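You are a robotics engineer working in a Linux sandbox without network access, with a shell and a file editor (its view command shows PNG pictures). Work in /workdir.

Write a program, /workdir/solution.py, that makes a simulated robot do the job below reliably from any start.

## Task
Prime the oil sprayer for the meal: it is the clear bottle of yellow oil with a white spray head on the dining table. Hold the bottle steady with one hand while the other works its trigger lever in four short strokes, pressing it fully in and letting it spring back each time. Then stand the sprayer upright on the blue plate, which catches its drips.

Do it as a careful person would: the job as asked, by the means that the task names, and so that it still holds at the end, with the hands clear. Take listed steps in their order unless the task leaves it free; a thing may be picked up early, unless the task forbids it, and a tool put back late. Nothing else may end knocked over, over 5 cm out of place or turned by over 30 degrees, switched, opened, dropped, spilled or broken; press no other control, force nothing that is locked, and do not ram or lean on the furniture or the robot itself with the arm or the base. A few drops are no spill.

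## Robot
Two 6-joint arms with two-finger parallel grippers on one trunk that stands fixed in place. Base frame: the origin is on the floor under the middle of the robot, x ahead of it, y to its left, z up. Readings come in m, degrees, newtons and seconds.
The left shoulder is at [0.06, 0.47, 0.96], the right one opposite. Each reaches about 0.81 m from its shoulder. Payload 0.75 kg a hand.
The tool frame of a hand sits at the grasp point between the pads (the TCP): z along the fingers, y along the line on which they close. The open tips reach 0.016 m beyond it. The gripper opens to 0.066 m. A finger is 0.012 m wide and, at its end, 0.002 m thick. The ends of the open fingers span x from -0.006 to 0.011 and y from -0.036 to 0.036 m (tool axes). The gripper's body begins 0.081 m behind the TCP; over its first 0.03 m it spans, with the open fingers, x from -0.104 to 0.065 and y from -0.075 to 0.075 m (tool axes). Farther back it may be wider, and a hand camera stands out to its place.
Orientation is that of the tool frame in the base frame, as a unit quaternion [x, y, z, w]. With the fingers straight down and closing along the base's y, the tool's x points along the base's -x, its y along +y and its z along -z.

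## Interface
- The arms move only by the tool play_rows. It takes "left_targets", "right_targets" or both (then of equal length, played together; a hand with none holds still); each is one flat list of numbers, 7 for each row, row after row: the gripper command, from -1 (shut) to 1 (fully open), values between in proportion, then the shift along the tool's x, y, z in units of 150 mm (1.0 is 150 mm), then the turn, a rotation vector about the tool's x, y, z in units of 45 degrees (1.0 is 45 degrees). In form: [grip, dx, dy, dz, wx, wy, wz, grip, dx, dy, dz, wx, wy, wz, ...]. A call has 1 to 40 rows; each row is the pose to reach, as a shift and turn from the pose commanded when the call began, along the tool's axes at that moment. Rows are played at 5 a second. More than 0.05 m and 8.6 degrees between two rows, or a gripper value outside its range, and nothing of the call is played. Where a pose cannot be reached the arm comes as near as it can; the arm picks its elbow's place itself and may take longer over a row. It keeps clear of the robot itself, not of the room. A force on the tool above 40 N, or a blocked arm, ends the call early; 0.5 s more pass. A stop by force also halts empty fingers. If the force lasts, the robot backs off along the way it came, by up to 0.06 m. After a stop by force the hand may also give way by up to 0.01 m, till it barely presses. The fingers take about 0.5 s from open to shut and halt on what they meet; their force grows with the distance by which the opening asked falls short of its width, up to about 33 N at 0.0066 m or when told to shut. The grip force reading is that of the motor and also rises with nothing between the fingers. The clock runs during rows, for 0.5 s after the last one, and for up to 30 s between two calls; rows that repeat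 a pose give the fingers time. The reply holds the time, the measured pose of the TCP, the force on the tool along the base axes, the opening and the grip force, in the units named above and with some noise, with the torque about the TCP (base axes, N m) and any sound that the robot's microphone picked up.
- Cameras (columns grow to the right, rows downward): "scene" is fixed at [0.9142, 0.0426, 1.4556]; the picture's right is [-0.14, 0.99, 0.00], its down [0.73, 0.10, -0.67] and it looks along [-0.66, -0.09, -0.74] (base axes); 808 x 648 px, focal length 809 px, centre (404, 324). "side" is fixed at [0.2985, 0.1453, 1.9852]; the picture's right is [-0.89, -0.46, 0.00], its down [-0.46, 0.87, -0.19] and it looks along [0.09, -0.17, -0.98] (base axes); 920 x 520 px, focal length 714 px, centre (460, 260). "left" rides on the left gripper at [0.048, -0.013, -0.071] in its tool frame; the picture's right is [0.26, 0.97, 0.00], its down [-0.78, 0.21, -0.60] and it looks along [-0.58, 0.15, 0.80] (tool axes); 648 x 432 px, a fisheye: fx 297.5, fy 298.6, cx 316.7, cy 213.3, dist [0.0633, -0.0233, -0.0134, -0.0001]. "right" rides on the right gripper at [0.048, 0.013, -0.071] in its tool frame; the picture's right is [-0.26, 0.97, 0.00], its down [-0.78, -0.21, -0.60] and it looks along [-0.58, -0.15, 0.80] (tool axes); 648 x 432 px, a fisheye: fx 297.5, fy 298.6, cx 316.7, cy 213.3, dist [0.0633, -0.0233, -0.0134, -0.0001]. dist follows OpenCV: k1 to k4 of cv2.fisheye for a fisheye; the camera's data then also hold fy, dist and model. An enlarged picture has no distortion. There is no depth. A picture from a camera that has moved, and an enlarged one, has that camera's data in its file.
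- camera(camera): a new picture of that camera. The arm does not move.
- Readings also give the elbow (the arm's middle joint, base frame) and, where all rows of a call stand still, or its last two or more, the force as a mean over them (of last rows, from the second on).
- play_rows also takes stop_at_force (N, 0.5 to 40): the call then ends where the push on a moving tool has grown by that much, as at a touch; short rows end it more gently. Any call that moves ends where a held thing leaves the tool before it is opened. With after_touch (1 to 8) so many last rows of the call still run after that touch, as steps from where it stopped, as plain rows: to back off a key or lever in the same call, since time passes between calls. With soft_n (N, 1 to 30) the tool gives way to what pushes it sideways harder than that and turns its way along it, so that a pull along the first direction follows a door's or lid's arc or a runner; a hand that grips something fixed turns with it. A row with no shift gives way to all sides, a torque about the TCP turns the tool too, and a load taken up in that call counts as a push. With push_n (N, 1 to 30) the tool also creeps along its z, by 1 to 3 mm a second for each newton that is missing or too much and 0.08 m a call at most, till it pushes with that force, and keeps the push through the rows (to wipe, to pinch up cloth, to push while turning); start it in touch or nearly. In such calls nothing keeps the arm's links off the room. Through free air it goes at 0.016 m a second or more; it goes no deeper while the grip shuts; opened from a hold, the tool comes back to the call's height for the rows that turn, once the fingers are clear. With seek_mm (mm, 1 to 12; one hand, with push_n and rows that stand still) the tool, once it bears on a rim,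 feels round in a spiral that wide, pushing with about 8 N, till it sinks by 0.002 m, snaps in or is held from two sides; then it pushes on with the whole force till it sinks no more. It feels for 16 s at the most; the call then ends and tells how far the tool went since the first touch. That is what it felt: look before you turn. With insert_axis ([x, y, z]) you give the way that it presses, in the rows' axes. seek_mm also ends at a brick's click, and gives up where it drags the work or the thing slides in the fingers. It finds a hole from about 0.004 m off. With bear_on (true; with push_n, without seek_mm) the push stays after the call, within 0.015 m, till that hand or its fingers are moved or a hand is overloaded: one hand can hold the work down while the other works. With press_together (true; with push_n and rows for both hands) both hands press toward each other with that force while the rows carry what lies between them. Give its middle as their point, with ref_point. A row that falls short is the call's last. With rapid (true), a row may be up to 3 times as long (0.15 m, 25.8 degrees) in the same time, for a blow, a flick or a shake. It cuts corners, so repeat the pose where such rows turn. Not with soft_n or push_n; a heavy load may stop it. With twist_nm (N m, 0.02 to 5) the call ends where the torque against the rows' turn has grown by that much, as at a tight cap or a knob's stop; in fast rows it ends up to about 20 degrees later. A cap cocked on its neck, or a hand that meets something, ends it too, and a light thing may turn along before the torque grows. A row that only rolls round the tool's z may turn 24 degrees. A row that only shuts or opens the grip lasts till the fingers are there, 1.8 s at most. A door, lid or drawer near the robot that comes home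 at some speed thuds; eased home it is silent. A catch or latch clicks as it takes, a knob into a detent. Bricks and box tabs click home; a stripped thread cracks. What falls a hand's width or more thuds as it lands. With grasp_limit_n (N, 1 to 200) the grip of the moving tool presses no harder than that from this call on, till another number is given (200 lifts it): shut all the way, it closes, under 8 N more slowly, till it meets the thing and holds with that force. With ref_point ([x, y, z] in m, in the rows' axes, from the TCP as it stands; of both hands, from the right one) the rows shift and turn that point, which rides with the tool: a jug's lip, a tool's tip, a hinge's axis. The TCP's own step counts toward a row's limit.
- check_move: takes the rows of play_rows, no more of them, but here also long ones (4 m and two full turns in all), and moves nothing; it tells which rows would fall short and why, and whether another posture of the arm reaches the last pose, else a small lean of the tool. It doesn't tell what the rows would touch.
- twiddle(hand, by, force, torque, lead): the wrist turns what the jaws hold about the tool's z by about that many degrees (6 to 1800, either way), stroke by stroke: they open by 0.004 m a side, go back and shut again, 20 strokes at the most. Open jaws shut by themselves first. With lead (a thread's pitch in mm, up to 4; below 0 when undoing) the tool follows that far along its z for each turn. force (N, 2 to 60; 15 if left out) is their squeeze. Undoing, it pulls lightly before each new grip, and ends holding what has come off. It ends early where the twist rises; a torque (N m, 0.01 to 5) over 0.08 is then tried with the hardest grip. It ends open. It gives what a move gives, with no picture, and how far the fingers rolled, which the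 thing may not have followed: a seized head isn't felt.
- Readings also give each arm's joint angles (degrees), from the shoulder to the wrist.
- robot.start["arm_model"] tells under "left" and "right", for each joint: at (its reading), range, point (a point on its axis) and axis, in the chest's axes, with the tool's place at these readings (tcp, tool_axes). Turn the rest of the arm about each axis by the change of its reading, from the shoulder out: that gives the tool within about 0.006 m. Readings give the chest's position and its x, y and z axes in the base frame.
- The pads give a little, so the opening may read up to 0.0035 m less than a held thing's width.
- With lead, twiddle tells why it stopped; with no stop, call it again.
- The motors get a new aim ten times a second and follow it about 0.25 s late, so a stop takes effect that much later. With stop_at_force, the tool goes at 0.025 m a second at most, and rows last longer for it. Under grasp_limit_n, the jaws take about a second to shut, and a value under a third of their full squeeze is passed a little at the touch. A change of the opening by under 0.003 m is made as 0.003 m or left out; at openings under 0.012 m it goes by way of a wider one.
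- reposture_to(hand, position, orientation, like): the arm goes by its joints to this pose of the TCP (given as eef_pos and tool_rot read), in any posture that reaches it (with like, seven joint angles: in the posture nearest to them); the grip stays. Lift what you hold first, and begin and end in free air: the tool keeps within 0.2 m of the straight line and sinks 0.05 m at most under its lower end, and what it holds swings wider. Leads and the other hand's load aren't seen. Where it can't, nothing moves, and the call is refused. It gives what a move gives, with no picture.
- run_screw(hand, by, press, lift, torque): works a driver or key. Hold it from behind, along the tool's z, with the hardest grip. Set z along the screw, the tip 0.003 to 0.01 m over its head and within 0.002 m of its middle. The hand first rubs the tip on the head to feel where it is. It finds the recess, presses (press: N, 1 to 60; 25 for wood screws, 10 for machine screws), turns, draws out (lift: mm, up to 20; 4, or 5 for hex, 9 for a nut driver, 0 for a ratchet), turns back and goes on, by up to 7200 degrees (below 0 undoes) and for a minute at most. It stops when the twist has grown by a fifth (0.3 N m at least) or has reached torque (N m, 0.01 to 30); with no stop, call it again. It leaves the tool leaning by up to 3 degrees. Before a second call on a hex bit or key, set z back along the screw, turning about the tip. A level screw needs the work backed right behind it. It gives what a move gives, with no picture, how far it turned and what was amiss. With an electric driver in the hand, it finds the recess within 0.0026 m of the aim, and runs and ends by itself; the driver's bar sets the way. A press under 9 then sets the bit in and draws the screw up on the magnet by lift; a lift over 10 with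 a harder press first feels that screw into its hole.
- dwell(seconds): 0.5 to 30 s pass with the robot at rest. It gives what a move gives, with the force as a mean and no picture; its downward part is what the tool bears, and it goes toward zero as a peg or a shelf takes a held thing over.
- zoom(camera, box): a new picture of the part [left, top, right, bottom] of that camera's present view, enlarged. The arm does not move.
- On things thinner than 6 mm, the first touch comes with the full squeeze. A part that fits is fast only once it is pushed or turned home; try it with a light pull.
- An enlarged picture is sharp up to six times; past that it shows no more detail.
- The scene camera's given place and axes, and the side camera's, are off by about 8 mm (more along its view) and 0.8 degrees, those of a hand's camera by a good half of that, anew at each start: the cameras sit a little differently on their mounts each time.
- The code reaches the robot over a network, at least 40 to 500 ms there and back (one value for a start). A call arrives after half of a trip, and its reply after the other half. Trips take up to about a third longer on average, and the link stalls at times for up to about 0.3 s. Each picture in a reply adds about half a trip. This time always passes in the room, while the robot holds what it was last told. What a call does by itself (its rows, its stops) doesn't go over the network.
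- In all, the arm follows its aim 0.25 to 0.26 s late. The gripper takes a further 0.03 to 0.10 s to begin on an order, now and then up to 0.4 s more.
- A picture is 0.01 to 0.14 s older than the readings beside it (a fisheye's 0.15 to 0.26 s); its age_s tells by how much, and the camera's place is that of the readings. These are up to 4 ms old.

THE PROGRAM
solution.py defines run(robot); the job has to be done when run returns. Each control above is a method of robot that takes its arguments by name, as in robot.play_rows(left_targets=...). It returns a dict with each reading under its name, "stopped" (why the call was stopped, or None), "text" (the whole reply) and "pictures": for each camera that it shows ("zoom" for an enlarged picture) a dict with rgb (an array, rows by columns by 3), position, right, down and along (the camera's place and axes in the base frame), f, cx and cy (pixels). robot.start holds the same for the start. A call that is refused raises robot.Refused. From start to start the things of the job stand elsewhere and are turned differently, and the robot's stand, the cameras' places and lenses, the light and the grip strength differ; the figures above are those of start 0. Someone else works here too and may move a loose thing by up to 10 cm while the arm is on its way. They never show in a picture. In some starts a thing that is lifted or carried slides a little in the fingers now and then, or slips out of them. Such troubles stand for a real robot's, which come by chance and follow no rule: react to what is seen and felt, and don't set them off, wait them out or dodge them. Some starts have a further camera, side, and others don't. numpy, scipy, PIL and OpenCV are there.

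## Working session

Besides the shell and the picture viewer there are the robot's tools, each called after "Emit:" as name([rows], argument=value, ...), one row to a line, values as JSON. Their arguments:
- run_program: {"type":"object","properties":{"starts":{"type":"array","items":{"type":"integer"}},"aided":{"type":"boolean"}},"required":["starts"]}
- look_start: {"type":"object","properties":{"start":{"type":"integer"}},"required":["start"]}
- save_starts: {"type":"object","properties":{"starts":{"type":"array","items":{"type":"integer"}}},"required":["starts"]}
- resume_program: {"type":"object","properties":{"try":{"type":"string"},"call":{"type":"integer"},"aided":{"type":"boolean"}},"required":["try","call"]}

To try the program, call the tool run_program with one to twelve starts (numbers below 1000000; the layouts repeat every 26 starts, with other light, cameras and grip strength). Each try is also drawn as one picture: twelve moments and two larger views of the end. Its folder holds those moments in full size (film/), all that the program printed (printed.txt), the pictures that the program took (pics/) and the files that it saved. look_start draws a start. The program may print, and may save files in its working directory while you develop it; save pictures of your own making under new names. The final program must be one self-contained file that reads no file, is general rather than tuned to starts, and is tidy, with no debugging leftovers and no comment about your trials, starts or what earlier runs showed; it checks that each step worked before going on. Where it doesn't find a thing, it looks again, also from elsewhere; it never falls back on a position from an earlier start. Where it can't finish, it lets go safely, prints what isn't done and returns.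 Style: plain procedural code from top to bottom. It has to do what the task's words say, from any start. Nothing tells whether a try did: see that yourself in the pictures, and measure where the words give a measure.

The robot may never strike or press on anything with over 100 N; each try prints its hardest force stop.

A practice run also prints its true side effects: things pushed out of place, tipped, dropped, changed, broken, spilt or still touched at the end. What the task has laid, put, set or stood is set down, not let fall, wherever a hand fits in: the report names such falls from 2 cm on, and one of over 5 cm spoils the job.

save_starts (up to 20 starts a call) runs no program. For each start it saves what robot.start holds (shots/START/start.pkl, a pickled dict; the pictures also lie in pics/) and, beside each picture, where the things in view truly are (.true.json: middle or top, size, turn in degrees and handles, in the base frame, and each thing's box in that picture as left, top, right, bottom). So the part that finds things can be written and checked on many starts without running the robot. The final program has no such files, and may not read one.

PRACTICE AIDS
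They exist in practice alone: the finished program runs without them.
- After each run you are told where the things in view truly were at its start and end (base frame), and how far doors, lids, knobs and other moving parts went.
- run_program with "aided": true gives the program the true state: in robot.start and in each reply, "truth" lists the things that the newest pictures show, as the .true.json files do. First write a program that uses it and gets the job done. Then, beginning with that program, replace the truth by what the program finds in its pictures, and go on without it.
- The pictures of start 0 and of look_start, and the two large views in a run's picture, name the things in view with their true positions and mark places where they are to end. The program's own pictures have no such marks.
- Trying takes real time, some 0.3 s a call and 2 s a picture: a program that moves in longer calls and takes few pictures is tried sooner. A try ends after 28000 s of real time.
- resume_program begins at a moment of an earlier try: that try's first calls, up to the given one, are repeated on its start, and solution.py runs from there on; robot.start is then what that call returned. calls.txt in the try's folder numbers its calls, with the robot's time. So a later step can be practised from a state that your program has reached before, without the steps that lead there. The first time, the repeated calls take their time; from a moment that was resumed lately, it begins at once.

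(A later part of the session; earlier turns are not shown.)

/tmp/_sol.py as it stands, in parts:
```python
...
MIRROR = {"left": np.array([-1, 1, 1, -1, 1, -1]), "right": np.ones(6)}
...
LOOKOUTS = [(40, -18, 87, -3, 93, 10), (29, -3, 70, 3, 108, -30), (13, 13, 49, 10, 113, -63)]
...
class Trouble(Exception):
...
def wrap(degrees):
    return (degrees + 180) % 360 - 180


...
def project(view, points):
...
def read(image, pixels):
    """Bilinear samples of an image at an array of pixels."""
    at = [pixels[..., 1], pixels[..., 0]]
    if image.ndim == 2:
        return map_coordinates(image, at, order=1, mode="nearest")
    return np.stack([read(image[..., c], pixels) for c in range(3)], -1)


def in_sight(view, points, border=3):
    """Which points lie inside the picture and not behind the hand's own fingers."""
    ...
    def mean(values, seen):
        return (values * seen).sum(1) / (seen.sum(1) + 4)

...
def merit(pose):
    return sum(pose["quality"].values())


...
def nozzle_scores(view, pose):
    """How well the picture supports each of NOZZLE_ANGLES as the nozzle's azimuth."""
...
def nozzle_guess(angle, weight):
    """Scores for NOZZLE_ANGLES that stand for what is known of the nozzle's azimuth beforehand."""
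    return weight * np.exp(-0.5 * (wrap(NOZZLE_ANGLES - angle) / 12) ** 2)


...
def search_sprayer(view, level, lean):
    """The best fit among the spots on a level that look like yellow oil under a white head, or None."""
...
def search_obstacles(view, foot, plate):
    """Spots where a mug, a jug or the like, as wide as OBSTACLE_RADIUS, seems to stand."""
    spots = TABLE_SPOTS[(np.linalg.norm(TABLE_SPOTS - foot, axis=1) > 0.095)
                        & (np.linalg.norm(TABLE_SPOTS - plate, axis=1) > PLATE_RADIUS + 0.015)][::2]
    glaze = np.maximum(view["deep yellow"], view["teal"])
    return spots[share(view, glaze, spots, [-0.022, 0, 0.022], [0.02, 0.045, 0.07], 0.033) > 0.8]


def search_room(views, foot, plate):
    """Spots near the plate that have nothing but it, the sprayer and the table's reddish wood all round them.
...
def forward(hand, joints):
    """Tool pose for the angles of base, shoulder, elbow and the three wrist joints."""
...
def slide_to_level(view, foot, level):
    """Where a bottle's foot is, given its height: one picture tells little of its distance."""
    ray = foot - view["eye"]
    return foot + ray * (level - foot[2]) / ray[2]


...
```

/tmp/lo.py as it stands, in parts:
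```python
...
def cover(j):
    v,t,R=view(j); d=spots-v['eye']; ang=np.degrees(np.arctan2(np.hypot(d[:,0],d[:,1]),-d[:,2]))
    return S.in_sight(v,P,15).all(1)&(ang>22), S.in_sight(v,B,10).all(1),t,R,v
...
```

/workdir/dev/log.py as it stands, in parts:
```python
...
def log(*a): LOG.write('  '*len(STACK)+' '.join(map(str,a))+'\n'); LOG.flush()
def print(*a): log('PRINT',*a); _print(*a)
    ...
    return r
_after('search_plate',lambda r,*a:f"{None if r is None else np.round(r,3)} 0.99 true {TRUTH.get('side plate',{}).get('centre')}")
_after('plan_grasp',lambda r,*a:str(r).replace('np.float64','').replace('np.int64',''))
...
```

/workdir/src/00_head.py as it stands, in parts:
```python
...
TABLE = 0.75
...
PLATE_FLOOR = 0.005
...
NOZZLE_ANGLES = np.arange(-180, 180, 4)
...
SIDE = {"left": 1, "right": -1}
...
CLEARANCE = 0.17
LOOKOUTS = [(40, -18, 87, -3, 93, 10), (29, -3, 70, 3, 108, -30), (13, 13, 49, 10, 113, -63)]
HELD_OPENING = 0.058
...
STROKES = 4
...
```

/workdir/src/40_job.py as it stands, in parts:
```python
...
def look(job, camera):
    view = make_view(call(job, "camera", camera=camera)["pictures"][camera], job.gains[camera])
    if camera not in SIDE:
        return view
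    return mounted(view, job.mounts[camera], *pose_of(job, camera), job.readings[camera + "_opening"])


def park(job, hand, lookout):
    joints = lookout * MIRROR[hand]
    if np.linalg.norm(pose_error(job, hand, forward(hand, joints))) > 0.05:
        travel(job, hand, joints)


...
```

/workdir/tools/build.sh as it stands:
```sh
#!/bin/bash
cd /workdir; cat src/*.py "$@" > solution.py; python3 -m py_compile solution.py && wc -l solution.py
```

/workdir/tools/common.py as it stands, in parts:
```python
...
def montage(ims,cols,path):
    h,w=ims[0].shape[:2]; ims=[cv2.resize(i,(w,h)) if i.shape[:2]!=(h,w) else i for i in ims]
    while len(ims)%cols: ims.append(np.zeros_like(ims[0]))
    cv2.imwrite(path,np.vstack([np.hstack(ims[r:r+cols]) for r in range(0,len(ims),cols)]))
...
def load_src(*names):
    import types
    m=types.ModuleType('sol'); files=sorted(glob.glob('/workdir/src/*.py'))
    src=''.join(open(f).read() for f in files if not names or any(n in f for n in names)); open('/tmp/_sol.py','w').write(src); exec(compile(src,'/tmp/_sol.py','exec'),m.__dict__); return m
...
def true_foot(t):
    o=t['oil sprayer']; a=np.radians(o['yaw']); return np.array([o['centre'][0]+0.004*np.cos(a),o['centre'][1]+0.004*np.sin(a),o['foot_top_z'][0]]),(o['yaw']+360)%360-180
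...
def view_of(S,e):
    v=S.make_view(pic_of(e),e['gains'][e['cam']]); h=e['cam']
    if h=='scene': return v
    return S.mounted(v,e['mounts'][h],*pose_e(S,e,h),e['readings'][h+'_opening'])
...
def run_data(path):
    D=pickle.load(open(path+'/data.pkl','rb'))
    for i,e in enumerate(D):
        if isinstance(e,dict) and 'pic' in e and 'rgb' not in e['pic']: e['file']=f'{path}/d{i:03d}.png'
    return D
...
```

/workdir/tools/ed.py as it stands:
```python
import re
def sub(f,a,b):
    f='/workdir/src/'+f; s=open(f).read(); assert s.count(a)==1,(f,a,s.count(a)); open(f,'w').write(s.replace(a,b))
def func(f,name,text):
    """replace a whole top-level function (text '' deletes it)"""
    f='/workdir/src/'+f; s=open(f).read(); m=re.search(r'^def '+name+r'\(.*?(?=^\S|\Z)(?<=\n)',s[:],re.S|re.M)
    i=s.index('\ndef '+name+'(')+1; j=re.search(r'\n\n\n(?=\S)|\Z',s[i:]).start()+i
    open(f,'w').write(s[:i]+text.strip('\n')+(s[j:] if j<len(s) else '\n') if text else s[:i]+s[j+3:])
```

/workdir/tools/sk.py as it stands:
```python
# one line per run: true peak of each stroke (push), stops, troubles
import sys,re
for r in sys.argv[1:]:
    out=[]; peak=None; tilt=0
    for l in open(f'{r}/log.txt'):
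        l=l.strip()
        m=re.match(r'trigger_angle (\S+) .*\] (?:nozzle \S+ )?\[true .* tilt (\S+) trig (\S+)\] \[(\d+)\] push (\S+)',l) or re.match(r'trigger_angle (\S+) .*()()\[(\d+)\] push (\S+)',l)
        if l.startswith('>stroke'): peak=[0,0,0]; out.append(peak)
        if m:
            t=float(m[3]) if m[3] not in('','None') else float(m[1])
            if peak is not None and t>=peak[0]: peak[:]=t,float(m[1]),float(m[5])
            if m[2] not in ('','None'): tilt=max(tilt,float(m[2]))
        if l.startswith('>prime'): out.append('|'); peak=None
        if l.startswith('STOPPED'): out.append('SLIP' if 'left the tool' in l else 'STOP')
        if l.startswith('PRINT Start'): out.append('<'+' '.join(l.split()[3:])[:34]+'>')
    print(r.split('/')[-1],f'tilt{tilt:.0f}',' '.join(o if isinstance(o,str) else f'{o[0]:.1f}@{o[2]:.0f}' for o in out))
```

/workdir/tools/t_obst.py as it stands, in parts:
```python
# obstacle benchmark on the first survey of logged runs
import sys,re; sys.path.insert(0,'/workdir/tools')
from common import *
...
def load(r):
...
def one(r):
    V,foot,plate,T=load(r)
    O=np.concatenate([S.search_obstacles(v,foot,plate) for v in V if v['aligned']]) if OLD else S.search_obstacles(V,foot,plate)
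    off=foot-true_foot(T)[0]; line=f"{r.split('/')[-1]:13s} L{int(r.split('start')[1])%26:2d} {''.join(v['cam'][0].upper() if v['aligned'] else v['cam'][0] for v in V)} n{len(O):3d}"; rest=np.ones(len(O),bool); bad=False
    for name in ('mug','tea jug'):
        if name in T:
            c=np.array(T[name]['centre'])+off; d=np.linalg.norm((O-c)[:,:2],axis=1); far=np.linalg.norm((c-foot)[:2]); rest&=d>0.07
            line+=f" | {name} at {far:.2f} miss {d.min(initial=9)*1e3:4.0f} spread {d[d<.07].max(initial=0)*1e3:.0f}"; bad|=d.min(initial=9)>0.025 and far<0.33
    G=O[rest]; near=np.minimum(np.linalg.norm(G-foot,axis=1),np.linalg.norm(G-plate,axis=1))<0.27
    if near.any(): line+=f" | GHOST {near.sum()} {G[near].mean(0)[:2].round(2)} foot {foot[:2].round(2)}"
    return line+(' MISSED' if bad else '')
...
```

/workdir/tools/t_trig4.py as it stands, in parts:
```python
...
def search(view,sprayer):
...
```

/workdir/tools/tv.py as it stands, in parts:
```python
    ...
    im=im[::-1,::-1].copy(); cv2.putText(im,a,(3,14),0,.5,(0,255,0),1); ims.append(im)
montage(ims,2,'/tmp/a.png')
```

```bash
cd /workdir; export OMP_NUM_THREADS=1 OPENBLAS_NUM_THREADS=1; cat > /tmp/nr.py <<'E'
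import sys; sys.path.insert(0,'/workdir/tools')
from common import *
S=load_src(); np.set_printoptions(suppress=True,linewidth=200,precision=3); ims=[]
for r in sorted(glob.glob('/workdir/runs/051_*')):
    D=run_data(r); T={}
    for e in D: T.update(e['truth'])
    foot=true_foot(T)[0]; plate=np.array(T['side plate']['centre']); plate[2]=.75; line=r[-3:]
    for k,e in enumerate(D):
        v=view_of(S,e); fit=S.search_sprayer(v,S.TABLE,7 if e['cam']!='scene' else 2); sh=np.zeros(3)
        if fit: sh=foot-S.slide_to_level(v,fit['foot'],S.TABLE); v['eye']=v['eye']+sh
        O=S.search_obstacles(v,foot,plate); line+=f" | {e['cam'][0]}"+(f"({np.linalg.norm(sh)*1e3:.0f})" if fit else '(--)')
        for name in ('mug','tea jug'):
            d=np.linalg.norm((O-T[name]['centre'])[:,:2],axis=1) if name in T else np.array([]); m=d<0.09
            line+=f" {name[-3]}{np.linalg.norm((O[m].mean(0)-T[name]['centre'])[:2])*1e3:.0f}/{m.sum()}" if m.any() else ' -'
        if k==0:
            im=(v['rgb'][:,:,::-1]*255).astype(np.uint8).copy()
            for uv in S.project(v,O): cv2.circle(im,tuple(uv.astype(int).tolist()),1,(0,0,255),-1)
            cv2.putText(im,r[-3:],(5,425),0,.6,(0,255,0),2); ims.append(cv2.resize(im,None,fx=.7,fy=.7,interpolation=cv2.INTER_AREA))
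    print(line)
montage(ims,4,'/tmp/a.png')
E
python /tmp/nr.py; grep -h "travel\|STOP" runs/051_start127/log.txt | cut -c1-170
```

```text
113 | r(--) m45/17 - | l(25) m19/2 - | r(--) m41/13 - | l(19) - - | s(28) - -
127 | r(22) m15/9 j88/1 | l(17) - - | r(--) - - | l(15) - - | s(8) - -
157 | r(49) m33/8 - | l(19) - - | r(49) - - | l(24) - - | s(28) m13/26 -
159 | r(14) - - | l(--) - - | r(15) - - | l(--) - - | s(27) - -
161 | r(27) - - | l(--) - - | r(18) - - | l(--) - - | s(14) - -
169 | r(--) - - | l(--) - - | r(56) - - | l(--) - - | s(13) - -
172 | r(31) m39/8 - | l(83) m33/25 j32/10 | r(23) - - | l(65) m24/2 - | s(14) m15/26 j30/26
173 | r(53) - - | l(20) - - | r(36) - - | l(--) - - | s(11) - -
175 | r(14) m28/10 - | l(51) m18/26 - | r(14) - - | l(66) m24/2 - | s(41) m19/18 j48/4
176 | r(10) m39/10 - | l(23) - j70/19 | r(18) - - | l(20) m15/28 - | s(6) m7/26 j14/25
177 | r(56) - - | l(--) - - | r(51) - - | l(--) - - | s(13) - -
179 | r(22) m13/7 - | l(17) - - | r(23) - - | l(18) - - | s(4) m14/17 -
travel r [ 0.201 -0.201  1.186] F[ 1  1 -8] o0.0659 err [-0.9 -2.   6.1] q[69.7, -12.6, 0.0, 80.4, -11.5, 103.0, 66.6] t2.2
travel l [0.2   0.202 1.184] F[  6 -13  14] o0.0659 err [-1.5  2.8  4.9] q[69.9, -12.4, 0.0, 80.4, -11.7, 103.5, 66.6] t3.8
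travel r [ 0.297 -0.284  1.187] F[7 8 9] o0.0659 err [-3.9 -3.   5.4] q[40.2, -19.0, 0.0, 86.9, -3.3, 93.2, 10.4] t5.5
travel l [0.298 0.284 1.187] F[  9 -10  13] o0.0659 err [-3.4  2.7  5.9] q[40.2, -18.8, 0.0, 86.7, -3.3, 93.4, 10.5] t7.0
```

View /tmp/a.png

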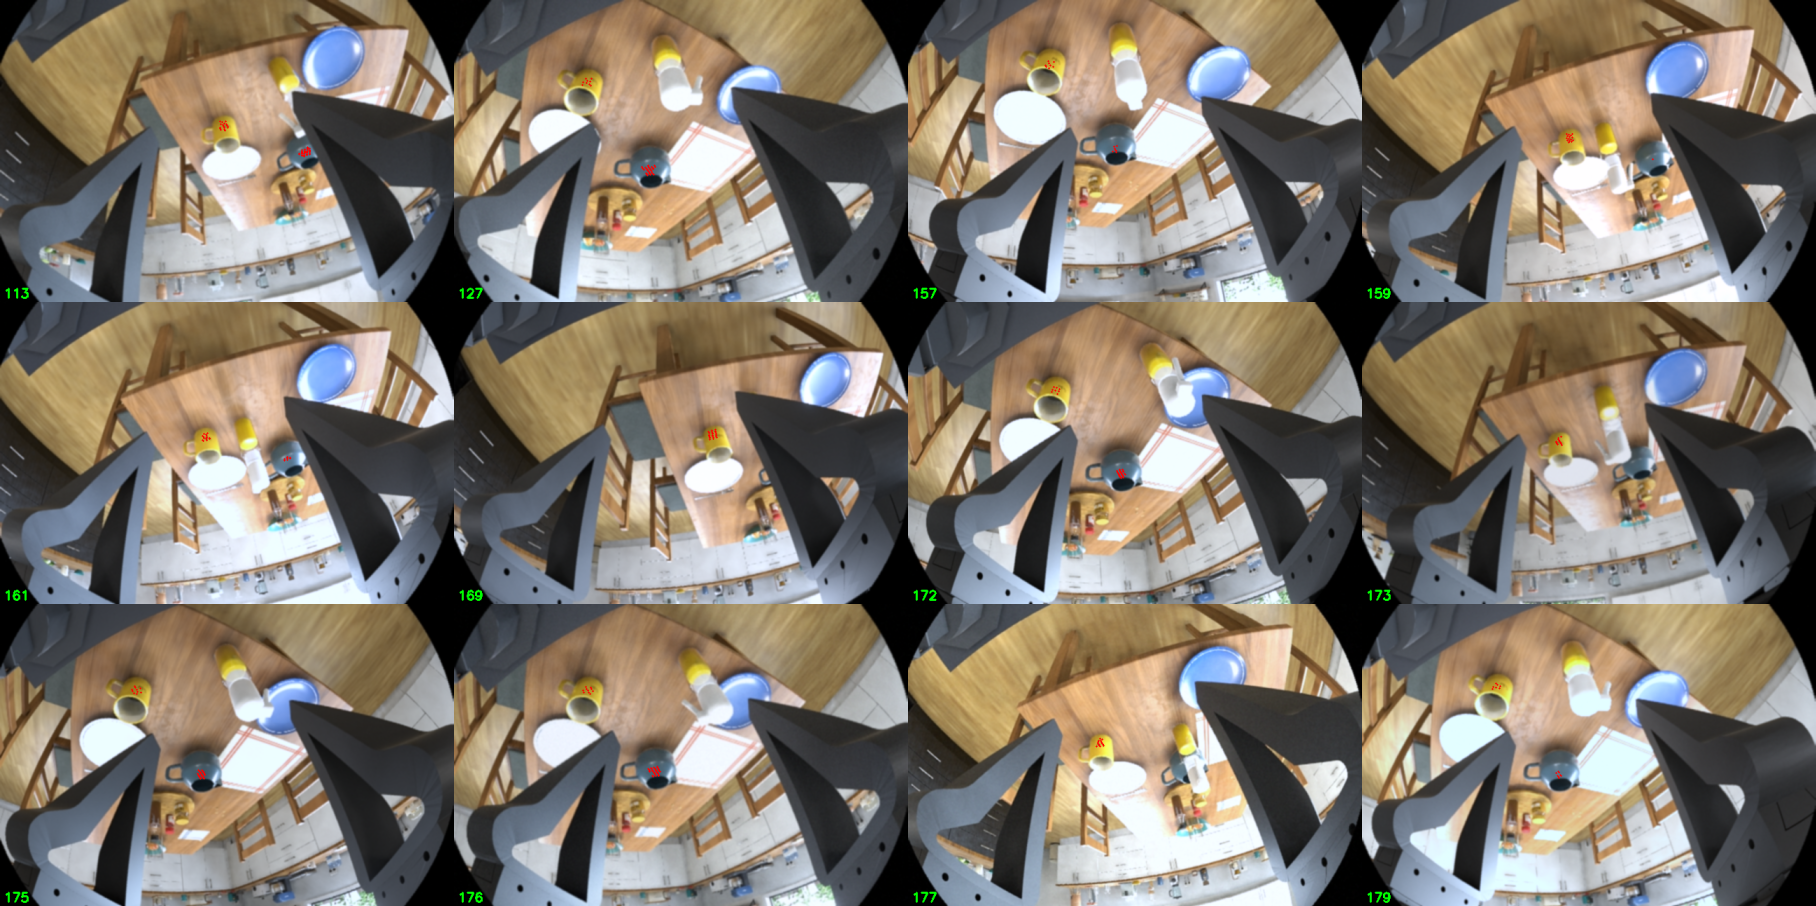

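```bash
cd /workdir; export OMP_NUM_THREADS=1 OPENBLAS_NUM_THREADS=1; cat > tools/t_swing.py <<'E'
# clearance between hand and standing bottle on joint-linear swings between raised poses and lookouts
import sys,re; sys.path.insert(0,'/workdir/tools')
from common import *
S=load_src(); np.set_printoptions(suppress=True,linewidth=200,precision=3)
H=np.array([[x,y,z] for x,ys,z in ((0,.036,.016),(0,.055,-.03),(.065,.04,-.07),(-.104,.04,-.09),(.065,.075,-.1),(-.03,.075,-.1),(.04,.04,-.2),(-.04,.04,-.2)) for y in(-ys,0,ys)])
Q=[]
for r in sorted(glob.glob('/workdir/runs/04[0-3]_*')+glob.glob('/workdir/runs/050_*')):
    L=open(r+'/log.txt').read().split('\n'); foot=None
    for i,l in enumerate(L):
        m=re.search(r'\[true \(([^)]*)\)',l)
        if m: foot=np.array(m[1].split(','),float)
        if foot is not None and 'travel' in l and (re.match(r'>grasp',L[i-1]) or (L[i+1].startswith('<rise') and L[i-1].startswith('>rise'))):
            h={'r':'right','l':'left'}[l.split()[1]]; q=np.array(re.search(r'q\[([^\]]*)\]',l)[1].split(','),float)
            Q.append((r[-8:],'down' if 'grasp' in L[i-1] else 'up',h,np.delete(q,2)*S.MIRROR[h],foot))
print(len(Q))
for name,lo in (('L0',S.LOOKOUTS[0]),('L1',S.LOOKOUTS[1]),('L2',S.LOOKOUTS[2]),('near',(70,-12,81,-12,103,67)),('near52',(70,-12,81,-12,103,52))):
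    for kind in ('up','down'):
        C=[]
        for r,k,h,q,f in Q:
            if k!=kind: continue
            c=9
            for s in np.linspace(0,1,30):
                t,R=S.forward(h,q+s*(np.array(lo)*S.MIRROR[h]-q)); P=t+H@R.T-f
                c=min(c,np.hypot(np.maximum(np.hypot(P[:,0],P[:,1])-.035,0),np.maximum(P[:,2]-.245,0)).min())
            C.append(c)
        print(name,kind,len(C),np.percentile(C,[0,2,10,50]))
E
python tools/t_swing.py; cat >> /tmp/lo.py <<'E'
E
python - <<'E'
src=open('/tmp/lo.py').read().split('rng=')[0]; exec(src)
SC=pickle.load(open('/workdir/exp/scenes.pkl','rb')); F=np.array([SC[i]['foot'] for i in range(26)]); B=F[:,None]+np.array([[0,0,0.0],[0,0,.12],[0,0,.2]])
for roll in (67,60,52,45,38):
    c,b,t,R,v=cover((70,-12,81,-12,103,roll)); print(roll,c.mean().round(2),(c|c0).mean().round(2),b.mean().round(2),S.in_sight(v,np.array([[.3,-.44,.76],[.3,-.44,.85],[.25,-.45,.76]]),10))
E
```

```text
178
L0 up 28 [0.039 0.04  0.049 0.078]
L0 down 150 [0.09  0.092 0.097 0.124]
L1 up 28 [0.034 0.037 0.05  0.078]
L1 down 150 [0.09  0.092 0.097 0.124]
L2 up 28 [0.027 0.034 0.049 0.078]
L2 down 150 [0.084 0.091 0.096 0.123]
near up 28 [0.037 0.038 0.05  0.078]
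near down 150 [0.09  0.092 0.098 0.123]
near52 up 28 [0.037 0.038 0.05  0.078]
near52 down 150 [0.09  0.092 0.098 0.123]
(40, -18, 87, -3, 93, 10) 0.58 0.7 [ 0.3  -0.28  1.18] [ 0.24 -0.3   1.23]
(29, -3, 70, 3, 108, -30) 0.42 0.8 [ 0.35 -0.3   1.18] [ 0.31 -0.33  1.24]
(13, 13, 49, 10, 113, -63) 0.35 0.72 [ 0.45 -0.35  1.18] [ 0.42 -0.4   1.24]
67 0.81 0.88 0.81 [ True  True  True]
60 0.78 0.88 0.92 [ True  True  True]
52 0.75 0.88 1.0 [ True  True  True]
45 0.72 0.85 1.0 [ True  True  True]
38 0.72 0.8 1.0 [ True  True False]
```

```bash
cd /workdir; cat > /tmp/e.py <<'E'
import sys; sys.path.insert(0,'/workdir/tools')
from ed import *
F='40_job.py'
sub('00_head.py','''LOOKOUTS = [''','''NEAR_LOOKOUT = (70, -12, 81, -12, 103, 52)
LOOKOUTS = [''')
func(F,'survey','''def glance(job, camera):
    """A new view, and the sprayer in it if it shows."""
    view = look(job, camera)
    fit = search_sprayer(view, TABLE, 2 + 5 * (camera in SIDE))
    return SimpleNamespace(view=view, fit=fit, fixed=camera == "scene",
                           foot=fit and slide_to_level(view, fit["foot"], TABLE))


def glance_from(job, lookout):
    for hand in ("right", "left"):
        park(job, hand, lookout)
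    return [glance(job, hand) for hand in ("right", "left")]


def gather_obstacles(views, rough_views, foot, plate):
    """The obstacles in all views. Those whose place is only roughly known add just what the others have missed."""
    found = np.concatenate([search_obstacles(view, foot, plate) for view in views])
    for view in rough_views:
        spots = search_obstacles(view, foot, plate)
        gaps = np.linalg.norm(spots[:, None] - np.vstack([found, foot]), axis=2).min(1)
        found = np.vstack([found, spots[gaps > 0.14]])
    return found


def survey(job):
    """Find the sprayer, its nozzle, the plate and the obstacles, looking from more places if need be.

    A hand's camera is centimetres off from afar, so the views are shifted to agree on the sprayer's place,
    with the scene camera if it sees it. Returns None if the sprayer or the plate is not in sight.
    """
    glances = glance_from(job, NEAR_LOOKOUT)
    for lookout in LOOKOUTS:
        glances += glance_from(job, lookout) + [glance(job, "scene")]
        sightings = [seen for seen in glances if seen.fit]
        if not sightings:
            continue
        clearest = max(sightings, key=lambda seen: merit(seen.fit))
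        agreeing = [seen for seen in sightings if np.linalg.norm(seen.foot - clearest.foot) < 0.11]
        agreeing.sort(key=lambda seen: (seen.fixed, merit(seen.fit)), reverse=True)
        views = [dict(seen.view, eye=seen.view["eye"] + agreeing[0].foot - seen.foot) for seen in agreeing]
        plate = next((middle for middle in map(search_plate, views) if middle is not None), None)
        scores = sum(nozzle_scores(seen.view, seen.fit) for seen in agreeing)
        if job.scene:
            scores += nozzle_guess(job.scene.nozzle, 15)
        nozzle = NOZZLE_ANGLES[scores.argmax()]
        lead = scores.max() - scores[np.abs(wrap(NOZZLE_ANGLES - nozzle)) > 30].max()
        sure = agreeing[0].fixed and (lead > 2 or job.strokes == STROKES)
        if plate is not None and (sure or lookout is LOOKOUTS[-1]):
            foot = agreeing[0].foot
            if np.linalg.norm(foot - plate) < 0.07:
                foot = slide_to_level(views[0], foot, TABLE + PLATE_FLOOR)
            obstacles = gather_obstacles(views, [seen.view for seen in glances if not seen.fit], foot, plate)
            return SimpleNamespace(foot=foot, nozzle=nozzle, plate=plate, fixed=agreeing[0].fixed, obstacles=obstacles,
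                                   home=job.scene.home if job.scene else foot, room=search_room(views, foot, plate))
    return None
''')
E
python /tmp/e.py; export OMP_NUM_THREADS=1 OPENBLAS_NUM_THREADS=1
sed -i "s/else S.search_obstacles(V,foot,plate)/else S.gather_obstacles([v for v in V if v['aligned']],[v for v in V if not v['aligned']],foot,plate)/; s/for name in ('mug','tea jug'):/for name in ('mug','tea jug'):/; s/bad|=d.min(initial=9)>0.025 and far<0.33/bad|=d.min(initial=9)>0.03 and name=='mug'/; s/rest&=d>0.07/rest\&=d>0.07+.04*(name!='mug')/" tools/t_obst.py; python tools/t_obst.py; tools/build.sh dev/log.py
```

```text
043_start105  L 1 SrL n130 | mug at 0.20 miss    4 spread 44 | tea jug at 0.35 miss    3 spread 70 | GHOST 2 [ 0.28 -0.28] foot [ 0.34 -0.21]
038_start31   L 5 SRl n 66 | mug at 0.15 miss    5 spread 40 | tea jug at 0.24 miss   58 spread 68 | GHOST 4 [ 0.89 -0.11] foot [ 0.63 -0.13]
039_start31   L 5 SRl n 63 | mug at 0.15 miss    4 spread 42 | tea jug at 0.24 miss   60 spread 65 | GHOST 7 [ 0.88 -0.12] foot [ 0.63 -0.13]
048_start35   L 9 SrL n 22 | mug at 0.27 miss   48 spread 70 | tea jug at 0.37 miss   23 spread 66 | GHOST 4 [ 0.62 -0.22] foot [ 0.49 -0.07] MISSED
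043_start114  L10 SRlSRL n125 | mug at 0.19 miss    5 spread 41 | tea jug at 0.30 miss   16 spread 70 | GHOST 4 [ 0.59 -0.28] foot [ 0.54 -0.19]
035_start13   L13 SRL n 88 | mug at 0.18 miss    3 spread 70 | tea jug at 0.34 miss   12 spread 54 | GHOST 8 [ 0.59 -0.11] foot [ 0.54 -0.02]
036_start13   L13 SRL n 89 | mug at 0.18 miss    3 spread 70 | tea jug at 0.34 miss   12 spread 54 | GHOST 8 [ 0.59 -0.11] foot [ 0.54 -0.02]
047_start13   L13 SRL n 83 | mug at 0.18 miss    2 spread 70 | tea jug at 0.34 miss   16 spread 57 | GHOST 5 [ 0.59 -0.12] foot [ 0.54 -0.02]
048_start13   L13 SRL n 83 | mug at 0.18 miss    2 spread 70 | tea jug at 0.34 miss   16 spread 57 | GHOST 5 [ 0.59 -0.12] foot [ 0.54 -0.02]
049_start13   L13 SRL n 88 | mug at 0.18 miss    3 spread 70 | tea jug at 0.34 miss   12 spread 54 | GHOST 7 [ 0.59 -0.11] foot [ 0.54 -0.02]
039_start72   L20 SRL n 54 | mug at 0.28 miss    6 spread 40 | tea jug at 0.37 miss   28 spread 40 | GHOST 2 [ 0.25 -0.17] foot [ 0.34 -0.15]
036_start21   L21 SRl n 67 | mug at 0.29 miss    3 spread 34 | tea jug at 0.15 miss   44 spread 70 | GHOST 15 [ 0.89 -0.26] foot [ 0.67 -0.13]
041_start21   L21 SRl n 63 | mug at 0.29 miss    3 spread 34 | tea jug at 0.15 miss   61 spread 70 | GHOST 16 [ 0.89 -0.26] foot [ 0.67 -0.13]
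050_start127  L23 SrL n  2 | mug at 0.22 miss  405 spread 0 | tea jug at 0.38 miss   78 spread 0 MISSED
125 2 13
1619 solution.py
```

Emit:
run_program(starts=[127,183,185,187,191,195,198,199,175,176,177,179], aided=true)

```text
start 127: the program ran to its end; ended at 292 s after 184 calls; force stops 0; side effects: none; picture: runs/052_start127/film.png
truly, at the start (base frame, m): oil sprayer middle [0.318, -0.196, 0.87], turned -109.0 degrees; oil sprayer trigger middle [0.33, -0.16, 0.943], turned to -0.0 degrees (shut 0.0, open 20.0); side plate middle [0.526, 0.006, 0.761], turned -47.0 degrees; mug middle [0.322, -0.418, 0.798], turned -155.0 degrees; tea jug middle [0.653, -0.378, 0.807], turned -115.0 degrees
truly, at the end (base frame, m): oil sprayer middle [0.535, 0.008, 0.875], turned -17.0 degrees; oil sprayer trigger middle [0.499, 0.02, 0.948], turned to -0.0 degrees (shut 0.0, open 20.0); side plate middle [0.526, 0.006, 0.761], turned -47.0 degrees; mug middle [0.322, -0.418, 0.798], turned -155.0 degrees
truly, parts that move: oil sprayer trigger turns from 0 (shut) to 20 (open) degrees: -0 at the start, -0 to 20 on the way, -0 at the end
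The sprayer is primed and stands on the blue plate.

start 183: the program ran to its end; ended at 450 s after 255 calls; force stops 0; side effects: none; picture: runs/052_start183/film.png
truly, at the start (base frame, m): oil sprayer middle [0.343, -0.22, 0.87], turned 175.0 degrees; oil sprayer trigger middle [0.38, -0.224, 0.943], turned to -0.0 degrees (shut 0.0, open 20.0); side plate middle [0.544, 0.019, 0.761], turned 130.0 degrees; mug middle [0.322, -0.418, 0.798], turned -155.0 degrees; tea jug middle [0.653, -0.378, 0.807], turned -115.0 degrees
truly, at the end (base frame, m): oil sprayer middle [0.541, 0.014, 0.875], turned -36.0 degrees; oil sprayer trigger middle [0.511, 0.036, 0.948], turned to -0.0 degrees (shut 0.0, open 20.0); side plate middle [0.544, 0.019, 0.761], turned 130.0 degrees; mug middle [0.322, -0.418, 0.798], turned -155.0 degrees
truly, parts that move: oil sprayer trigger turns from 0 (shut) to 20 (open) degrees: -0 at the start, -0 to 20 on the way, -0 at the end
Starting again: the right hand does not get to its goal
Starting again: the right hand does not get to its goal
Starting again: the sprayer is not where it was
The sprayer is primed and stands on the blue plate.

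start 185: the program ran to its end; ended at 244 s after 125 calls; force stops 0; side effects: none; picture: runs/052_start185/film.png
truly, at the start (base frame, m): oil sprayer middle [0.635, -0.182, 0.87], turned -91.0 degrees; oil sprayer trigger middle [0.636, -0.145, 0.943], turned to -0.0 degrees (shut 0.0, open 20.0); side plate middle [0.494, 0.074, 0.761], turned -5.0 degrees
truly, at the end (base frame, m): oil sprayer middle [0.492, 0.075, 0.875], turned -35.0 degrees; oil sprayer trigger middle [0.462, 0.096, 0.948], turned to -0.0 degrees (shut 0.0, open 20.0); side plate middle [0.494, 0.074, 0.761], turned -5.0 degrees
truly, parts that move: oil sprayer trigger turns from 0 (shut) to 20 (open) degrees: -0 at the start, -0 to 20 on the way, -0 at the end
The sprayer is primed and stands on the blue plate.

start 187: the program ran to its end; ended at 389 s after 230 calls; force stops 0; side effects: none; picture: runs/052_start187/film.png
truly, at the start (base frame, m): oil sprayer middle [0.627, -0.172, 0.87], turned 152.0 degrees; oil sprayer trigger middle [0.66, -0.19, 0.943], turned to -0.0 degrees (shut 0.0, open 20.0); side plate middle [0.51, 0.12, 0.761], turned 90.0 degrees
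truly, at the end (base frame, m): oil sprayer middle [0.522, 0.116, 0.875], turned -177.0 degrees; oil sprayer trigger middle [0.559, 0.118, 0.948], turned to -0.0 degrees (shut 0.0, open 20.0); side plate middle [0.51, 0.12, 0.761], turned 90.0 degrees; mug middle [0.624, -0.317, 0.798], turned -110.0 degrees
truly, parts that move: oil sprayer trigger turns from 0 (shut) to 20 (open) degrees: -0 at the start, -0 to 20 on the way, -0 at the end
Starting again: a move of the left hand was stopped: stopped in row 6 (left hand): the held thing left the tool; the commanded pose is now the measured one
The sprayer is primed and stands on the blue plate.

start 191: the program ran to its end; ended at 395 s after 229 calls; force stops 0; side effects: none; picture: runs/052_start191/film.png
truly, at the start (base frame, m): oil sprayer middle [0.461, -0.06, 0.87], turned 112.0 degrees; oil sprayer trigger middle [0.475, -0.095, 0.943], turned to -0.0 degrees (shut 0.0, open 20.0); side plate middle [0.47, 0.115, 0.761], turned 3.0 degrees
truly, at the end (base frame, m): oil sprayer middle [0.47, 0.105, 0.875], turned 7.0 degrees; oil sprayer trigger middle [0.433, 0.101, 0.948], turned to -0.0 degrees (shut 0.0, open 20.0); side plate middle [0.47, 0.115, 0.761], turned 3.0 degrees
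truly, parts that move: oil sprayer trigger turns from 0 (shut) to 20 (open) degrees: -0 at the start, -0 to 20 on the way, -0 at the end
Starting again: a move of the left hand was stopped: stopped in row 6 (left hand): the held thing left the tool; the commanded pose is now the measured one
The sprayer is primed and stands on the blue plate.

start 195: the program ran to its end; ended at 258 s after 129 calls; force stops 0; side effects: none; picture: runs/052_start195/film.png
truly, at the start (base frame, m): oil sprayer middle [0.514, -0.031, 0.87], turned 62.0 degrees; oil sprayer trigger middle [0.497, -0.064, 0.943], turned to -0.0 degrees (shut 0.0, open 20.0); side plate middle [0.49, 0.236, 0.761], turned -7.0 degrees; mug middle [0.624, -0.167, 0.798], turned -110.0 degrees
truly, at the end (base frame, m): oil sprayer middle [0.49, 0.232, 0.875], turned 11.0 degrees; oil sprayer trigger middle [0.453, 0.225, 0.948], turned to -0.0 degrees (shut 0.0, open 20.0); side plate middle [0.49, 0.236, 0.761], turned -7.0 degrees
truly, parts that move: oil sprayer trigger turns from 0 (shut) to 20 (open) degrees: -0 at the start, -0 to 20 on the way, -0 at the end
The sprayer is primed and stands on the blue plate.

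start 198: the program ran to its end; ended at 456 s after 289 calls; force stops 0; side effects: none; picture: runs/052_start198/film.png
truly, at the start (base frame, m): oil sprayer middle [0.341, -0.148, 0.87], turned -23.0 degrees; oil sprayer trigger middle [0.307, -0.134, 0.943], turned to -0.0 degrees (shut 0.0, open 20.0); side plate middle [0.52, -0.054, 0.761], turned 132.0 degrees; mug middle [0.323, -0.418, 0.798], turned -155.0 degrees; tea jug middle [0.653, -0.378, 0.807], turned -115.0 degrees
truly, at the end (base frame, m): oil sprayer middle [0.519, -0.052, 0.875], turned -22.0 degrees; oil sprayer trigger middle [0.485, -0.038, 0.948], turned to -0.0 degrees (shut 0.0, open 20.0); side plate middle [0.52, -0.054, 0.761], turned 132.0 degrees; mug middle [0.323, -0.418, 0.798], turned -155.0 degrees; tea jug middle [0.654, -0.37, 0.807], turned -122.0 degrees
truly, parts that move: oil sprayer trigger turns from 0 (shut) to 20 (open) degrees: -0 at the start, -0 to 20 on the way, -0 at the end; table turntable top turns from 0 (shut) to 360 (open) degrees: -0 at the start, -0 to -0 on the way, -0 at the end
Starting again: a move of the right hand was stopped: stopped in row 6 (right hand): the held thing left the tool; the commanded pose is now the measured one
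Starting again: the sprayer is not where it was
The sprayer is primed and stands on the blue plate.

start 199: the program ran to its end; ended at 314 s after 182 calls; force stops 0; side effects: none; picture: runs/052_start199/film.png
truly, at the start (base frame, m): oil sprayer middle [0.526, -0.168, 0.87], turned 101.0 degrees; oil sprayer trigger middle [0.533, -0.205, 0.943], turned to -0.0 degrees (shut 0.0, open 20.0); side plate middle [0.525, 0.064, 0.761], turned 0.0 degrees
truly, at the end (base frame, m): oil sprayer middle [0.527, 0.068, 0.875], turned -35.0 degrees; oil sprayer trigger middle [0.496, 0.09, 0.948], turned to -0.0 degrees (shut 0.0, open 20.0); side plate middle [0.525, 0.064, 0.761], turned 0.0 degrees
truly, parts that move: oil sprayer trigger turns from 0 (shut) to 20 (open) degrees: -0 at the start, -0 to 20 on the way, -0 at the end
The sprayer is primed and stands on the blue plate.

start 175: the program ran to its end; ended at 331 s after 178 calls; force stops 0; side effects: none; picture: runs/052_start175/film.png
truly, at the start (base frame, m): oil sprayer middle [0.34, -0.162, 0.87], turned -117.0 degrees; oil sprayer trigger middle [0.357, -0.128, 0.943], turned to -0.0 degrees (shut 0.0, open 20.0); side plate middle [0.552, -0.028, 0.761], turned 45.0 degrees; mug middle [0.323, -0.418, 0.798], turned -155.0 degrees; tea jug middle [0.653, -0.378, 0.807], turned -115.0 degrees
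truly, at the end (base frame, m): oil sprayer middle [0.544, -0.031, 0.875], turned -29.0 degrees; oil sprayer trigger middle [0.511, -0.013, 0.948], turned to -0.0 degrees (shut 0.0, open 20.0); side plate middle [0.552, -0.028, 0.761], turned 45.0 degrees; mug middle [0.323, -0.418, 0.798], turned -155.0 degrees
truly, parts that move: oil sprayer trigger turns from 0 (shut) to 20 (open) degrees: -0 at the start, -0 to 20 on the way, -0 at the end
The sprayer is primed and stands on the blue plate.

start 176: the program ran to its end; ended at 319 s after 182 calls; force stops 0; side effects: none; picture: runs/052_start176/film.png
truly, at the start (base frame, m): oil sprayer middle [0.366, -0.145, 0.87], turned 93.0 degrees; oil sprayer trigger middle [0.367, -0.182, 0.943], turned to -0.0 degrees (shut 0.0, open 20.0); side plate middle [0.552, -0.028, 0.761], turned 45.0 degrees; mug middle [0.322, -0.418, 0.798], turned -155.0 degrees; tea jug middle [0.653, -0.378, 0.807], turned -115.0 degrees
truly, at the end (base frame, m): oil sprayer middle [0.547, -0.026, 0.875], turned -22.0 degrees; oil sprayer trigger middle [0.512, -0.012, 0.948], turned to -0.0 degrees (shut 0.0, open 20.0); side plate middle [0.552, -0.028, 0.761], turned 45.0 degrees; mug middle [0.322, -0.418, 0.798], turned -155.0 degrees
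truly, parts that move: oil sprayer trigger turns from 0 (shut) to 20 (open) degrees: -0 at the start, -0 to 20 on the way, -0 at the end
The sprayer is primed and stands on the blue plate.

start 177: the program ran to its end; ended at 286 s after 184 calls; force stops 0; side effects: none; picture: runs/052_start177/film.png
truly, at the start (base frame, m): oil sprayer middle [0.675, -0.129, 0.87], turned -8.0 degrees; oil sprayer trigger middle [0.638, -0.125, 0.943], turned to -0.0 degrees (shut 0.0, open 20.0); side plate middle [0.508, -0.008, 0.761], turned 6.0 degrees
truly, at the end (base frame, m): oil sprayer middle [0.51, -0.003, 0.875], turned -4.0 degrees; oil sprayer trigger middle [0.472, 0.0, 0.948], turned to -0.0 degrees (shut 0.0, open 20.0); side plate middle [0.508, -0.008, 0.761], turned 6.0 degrees; mug middle [0.624, -0.417, 0.798], turned -110.0 degrees
truly, parts that move: oil sprayer trigger turns from 0 (shut) to 20 (open) degrees: -0 at the start, -0 to 20 on the way, -0 at the end
The sprayer is primed and stands on the blue plate.

start 179: the program ran to its end; ended at 321 s after 173 calls; force stops 0; side effects: none; picture: runs/052_start179/film.png
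truly, at the start (base frame, m): oil sprayer middle [0.318, -0.196, 0.87], turned -109.0 degrees; oil sprayer trigger middle [0.33, -0.16, 0.943], turned to -0.0 degrees (shut 0.0, open 20.0); side plate middle [0.526, 0.006, 0.761], turned -47.0 degrees; mug middle [0.322, -0.418, 0.798], turned -155.0 degrees
truly, at the end (base frame, m): oil sprayer middle [0.527, 0.001, 0.875], turned 170.0 degrees; oil sprayer trigger middle [0.564, -0.005, 0.948], turned to -0.0 degrees (shut 0.0, open 20.0); side plate middle [0.526, 0.006, 0.761], turned -47.0 degrees; mug middle [0.322, -0.418, 0.798], turned -155.0 degrees
truly, parts that move: oil sprayer trigger turns from 0 (shut) to 20 (open) degrees: -0 at the start, -0 to 19.9 on the way, -0 at the end
Starting again: the bottle has slid in the fingers
The sprayer is primed and stands on the blue plate.
```

```bash
cd /workdir; export OMP_NUM_THREADS=1; python tools/sk.py runs/050_* runs/052_* | cut -c1-200; for s in 183 198; do grep "^plan_grasp\|^<survey\|PRINT" runs/052_start$s/log.txt | cut -c1-170; done; python - <<'E'
import sys; sys.path.insert(0,'/workdir/tools')
from common import *
D=run_data('/workdir/runs/052_start198'); last=None
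for i,e in enumerate(D):
    m=e['truth'].get('tea jug'); k=None if not m else (m['centre'],m.get('yaw'))
    if k!=last: print(i,e['n'],e['tag'],e['cam'],k); last=k
E
```

```text
050_start124 tilt5 | 20.0@16 20.0@16 20.0@16 20.0@16
050_start125 tilt4 SLIP <a move of the right hand was stopp> | 20.0@22 20.0@22 20.0@22 20.0@22
050_start126 tilt4 | 20.0@8 20.0@8 20.0@8 20.0@8
050_start127 tilt3 | 19.8@19 20.0@19 20.0@19 20.0@19
050_start128 tilt5 | 20.0@14 20.0@14 20.0@14 20.0@14
050_start129 tilt10 | 20.0@8 20.0@8 20.0@8 20.0@8
050_start130 tilt6 | 19.7@12 20.0@12 20.0@12 20.0@12
050_start131 tilt4 | 20.0@17 20.0@17 20.0@17 20.0@17
050_start132 tilt12 <the bottle has slid in the fingers> SLIP | 20.0@21 20.0@21 20.0@21 <the bottle has slid in the fingers> SLIP <a move of the left hand was stoppe> | 19.9@21
050_start133 tilt5 SLIP <a move of the right hand was stopp> | 20.0@12 20.0@12 20.0@12 20.0@12
050_start134 tilt7 | 20.0@16 20.0@16 20.0@16 20.0@16
050_start135 tilt3 SLIP <a move of the right hand was stopp> <the bottle has slid in the fingers> <the bottle has slid in the fingers> | 20.0@8 20.0@8 20.0@8 20.0@8
052_start127 tilt3 | 20.0@19 20.0@19 20.0@19 20.0@19
052_start175 tilt12 | 20.0@23 20.0@23 20.0@25 20.0@23
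052_start176 tilt5 | 20.0@19 20.0@19 20.0@19 20.0@19
052_start177 tilt3 | 20.0@8 19.5@12 20.0@12 20.0@12
052_start179 tilt11 | 19.0@10 19.4@8 19.0@8 19.9@8 <the bottle has slid in the fingers>
052_start183 tilt5 <the right hand does not get to its> <the right hand does not get to its> | 20.0@19 20.0@19 20.0@19 20.0@19 <the sprayer is not where it was>
052_start185 tilt7 | 20.0@12 20.0@14 20.0@12 20.0@12
052_start187 tilt3 SLIP <a move of the left hand was stoppe> | 20.0@12 20.0@10 20.0@10 20.0@10
052_start191 tilt6 SLIP <a move of the left hand was stoppe> | 20.0@22 20.0@20 20.0@20 20.0@20
052_start195 tilt6 | 20.0@23 20.0@21 20.0@21 20.0@21
052_start198 tilt9 SLIP <a move of the right hand was stopp> <the sprayer is not where it was> | 19.2@10 19.9@12 20.0@12 20.0@12
052_start199 tilt2 | 20.0@16 20.0@16 20.0@16 20.0@16
<survey foot [ 0.392 -0.21   0.75 ] nz -8 plate [0.587 0.022 0.75 ] obst 72 [true (0.339,-0.220,0.750) nz -5 tilt 0 trig -0.0]
plan_grasp namespace(hand='right', grasp=(-30), foot=array([ 0.5615, -0.1775,  0.75  ]), direction=(85), final=False, cost=(6.334477448970943))
PRINT Starting again: the right hand does not get to its goal
<survey foot [ 0.392 -0.21   0.75 ] nz -8 plate [0.587 0.022 0.75 ] obst 59 [true (0.339,-0.220,0.750) nz -5 tilt 0 trig -0.0]
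plan_grasp namespace(hand='right', grasp=(-30), foot=array([ 0.5615, -0.1775,  0.75  ]), direction=(85), final=False, cost=(7.098617937010164))
PRINT Starting again: the right hand does not get to its goal
<survey foot [ 0.392 -0.21   0.75 ] nz -8 plate [0.587 0.022 0.75 ] obst 62 [true (0.339,-0.220,0.750) nz -5 tilt 0 trig -0.0]
plan_grasp namespace(hand='right', grasp=(-45), foot=array([ 0.4865, -0.1025,  0.75  ]), direction=(45), final=False, cost=(7.146016221881245))
<survey foot [ 0.474 -0.104  0.75 ] nz 84 plate [0.587 0.022 0.75 ] obst 59 [true (0.427,-0.110,0.750) nz 83 tilt 0 trig -0.0]
plan_grasp namespace(hand='right', grasp=(-5), foot=array([ 0.4615, -0.0775,  0.75  ]), direction=(80.0), final=True, cost=(2.217640349292896))
<survey foot [ 0.298 -0.367  0.75 ] nz -124 plate [0.473 0.051 0.75 ] obst 28 [true (0.544,0.012,0.755) nz 144 tilt 0 trig -0.0]
plan_grasp namespace(hand='right', grasp=(80), foot=array([0.47290909, 0.05072727, 0.75      ]), direction=(85), final=True, cost=(0.6857705110162545))
PRINT Starting again: the sprayer is not where it was
<survey foot [0.586 0.014 0.755] nz 140 plate [0.587 0.022 0.75 ] obst 46 [true (0.544,0.012,0.755) nz 144 tilt 0 trig -0.0]
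PRINT The sprayer is primed and stands on the blue plate.
<survey foot [ 0.346 -0.16   0.75 ] nz 160 plate [ 0.516 -0.068  0.75 ] obst 38 [true (0.345,-0.150,0.750) nz 157 tilt 0 trig -0.0]
plan_grasp namespace(hand='right', grasp=(120), foot=array([ 0.541 , -0.2425,  0.75  ]), direction=(5), final=False, cost=(6.56106100432027))
PRINT Starting again: a move of the right hand was stopped: stopped in row 6 (right hand): the held thing left the tool; the commanded pose is now the measured one
<survey foot [ 0.344 -0.161  0.75 ] nz 160 plate [ 0.516 -0.068  0.75 ] obst 32 [true (0.344,-0.151,0.750) nz 158 tilt 0 trig -0.0]
plan_grasp namespace(hand='right', grasp=(130), foot=array([ 0.591 , -0.2925,  0.75  ]), direction=(55), final=False, cost=(7.305186225323628))
<survey foot [ 0.581 -0.302  0.75 ] nz 96 plate [ 0.515 -0.068  0.75 ] obst 46 [true (0.583,-0.292,0.750) nz 94 tilt 0 trig -0.0]
plan_grasp namespace(hand='right', grasp=(85), foot=array([ 0.5645, -0.2425,  0.75  ]), direction=(60), final=False, cost=(5.03880987260649))
PRINT Starting again: the sprayer is not where it was
<survey foot [ 0.581 -0.302  0.75 ] nz 96 plate [ 0.515 -0.068  0.75 ] obst 27 [true (0.583,-0.292,0.750) nz 94 tilt 0 trig -0.0]
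plan_grasp namespace(hand='right', grasp=(5), foot=array([ 0.5000119 , -0.08124224,  0.75      ]), direction=(80.0), final=True, cost=(1.731297914159851))
<survey foot [ 0.533 -0.048  0.755] nz 160 plate [ 0.522 -0.074  0.75 ] obst 67 [true (0.523,-0.053,0.755) nz 158 tilt 0 trig -0.0]
PRINT The sprayer is primed and stands on the blue plate.
0 3 survey right ([0.653, -0.378, 0.807], -115.0)
64 133 grasp right ([0.654, -0.37, 0.807], -122.0)
```

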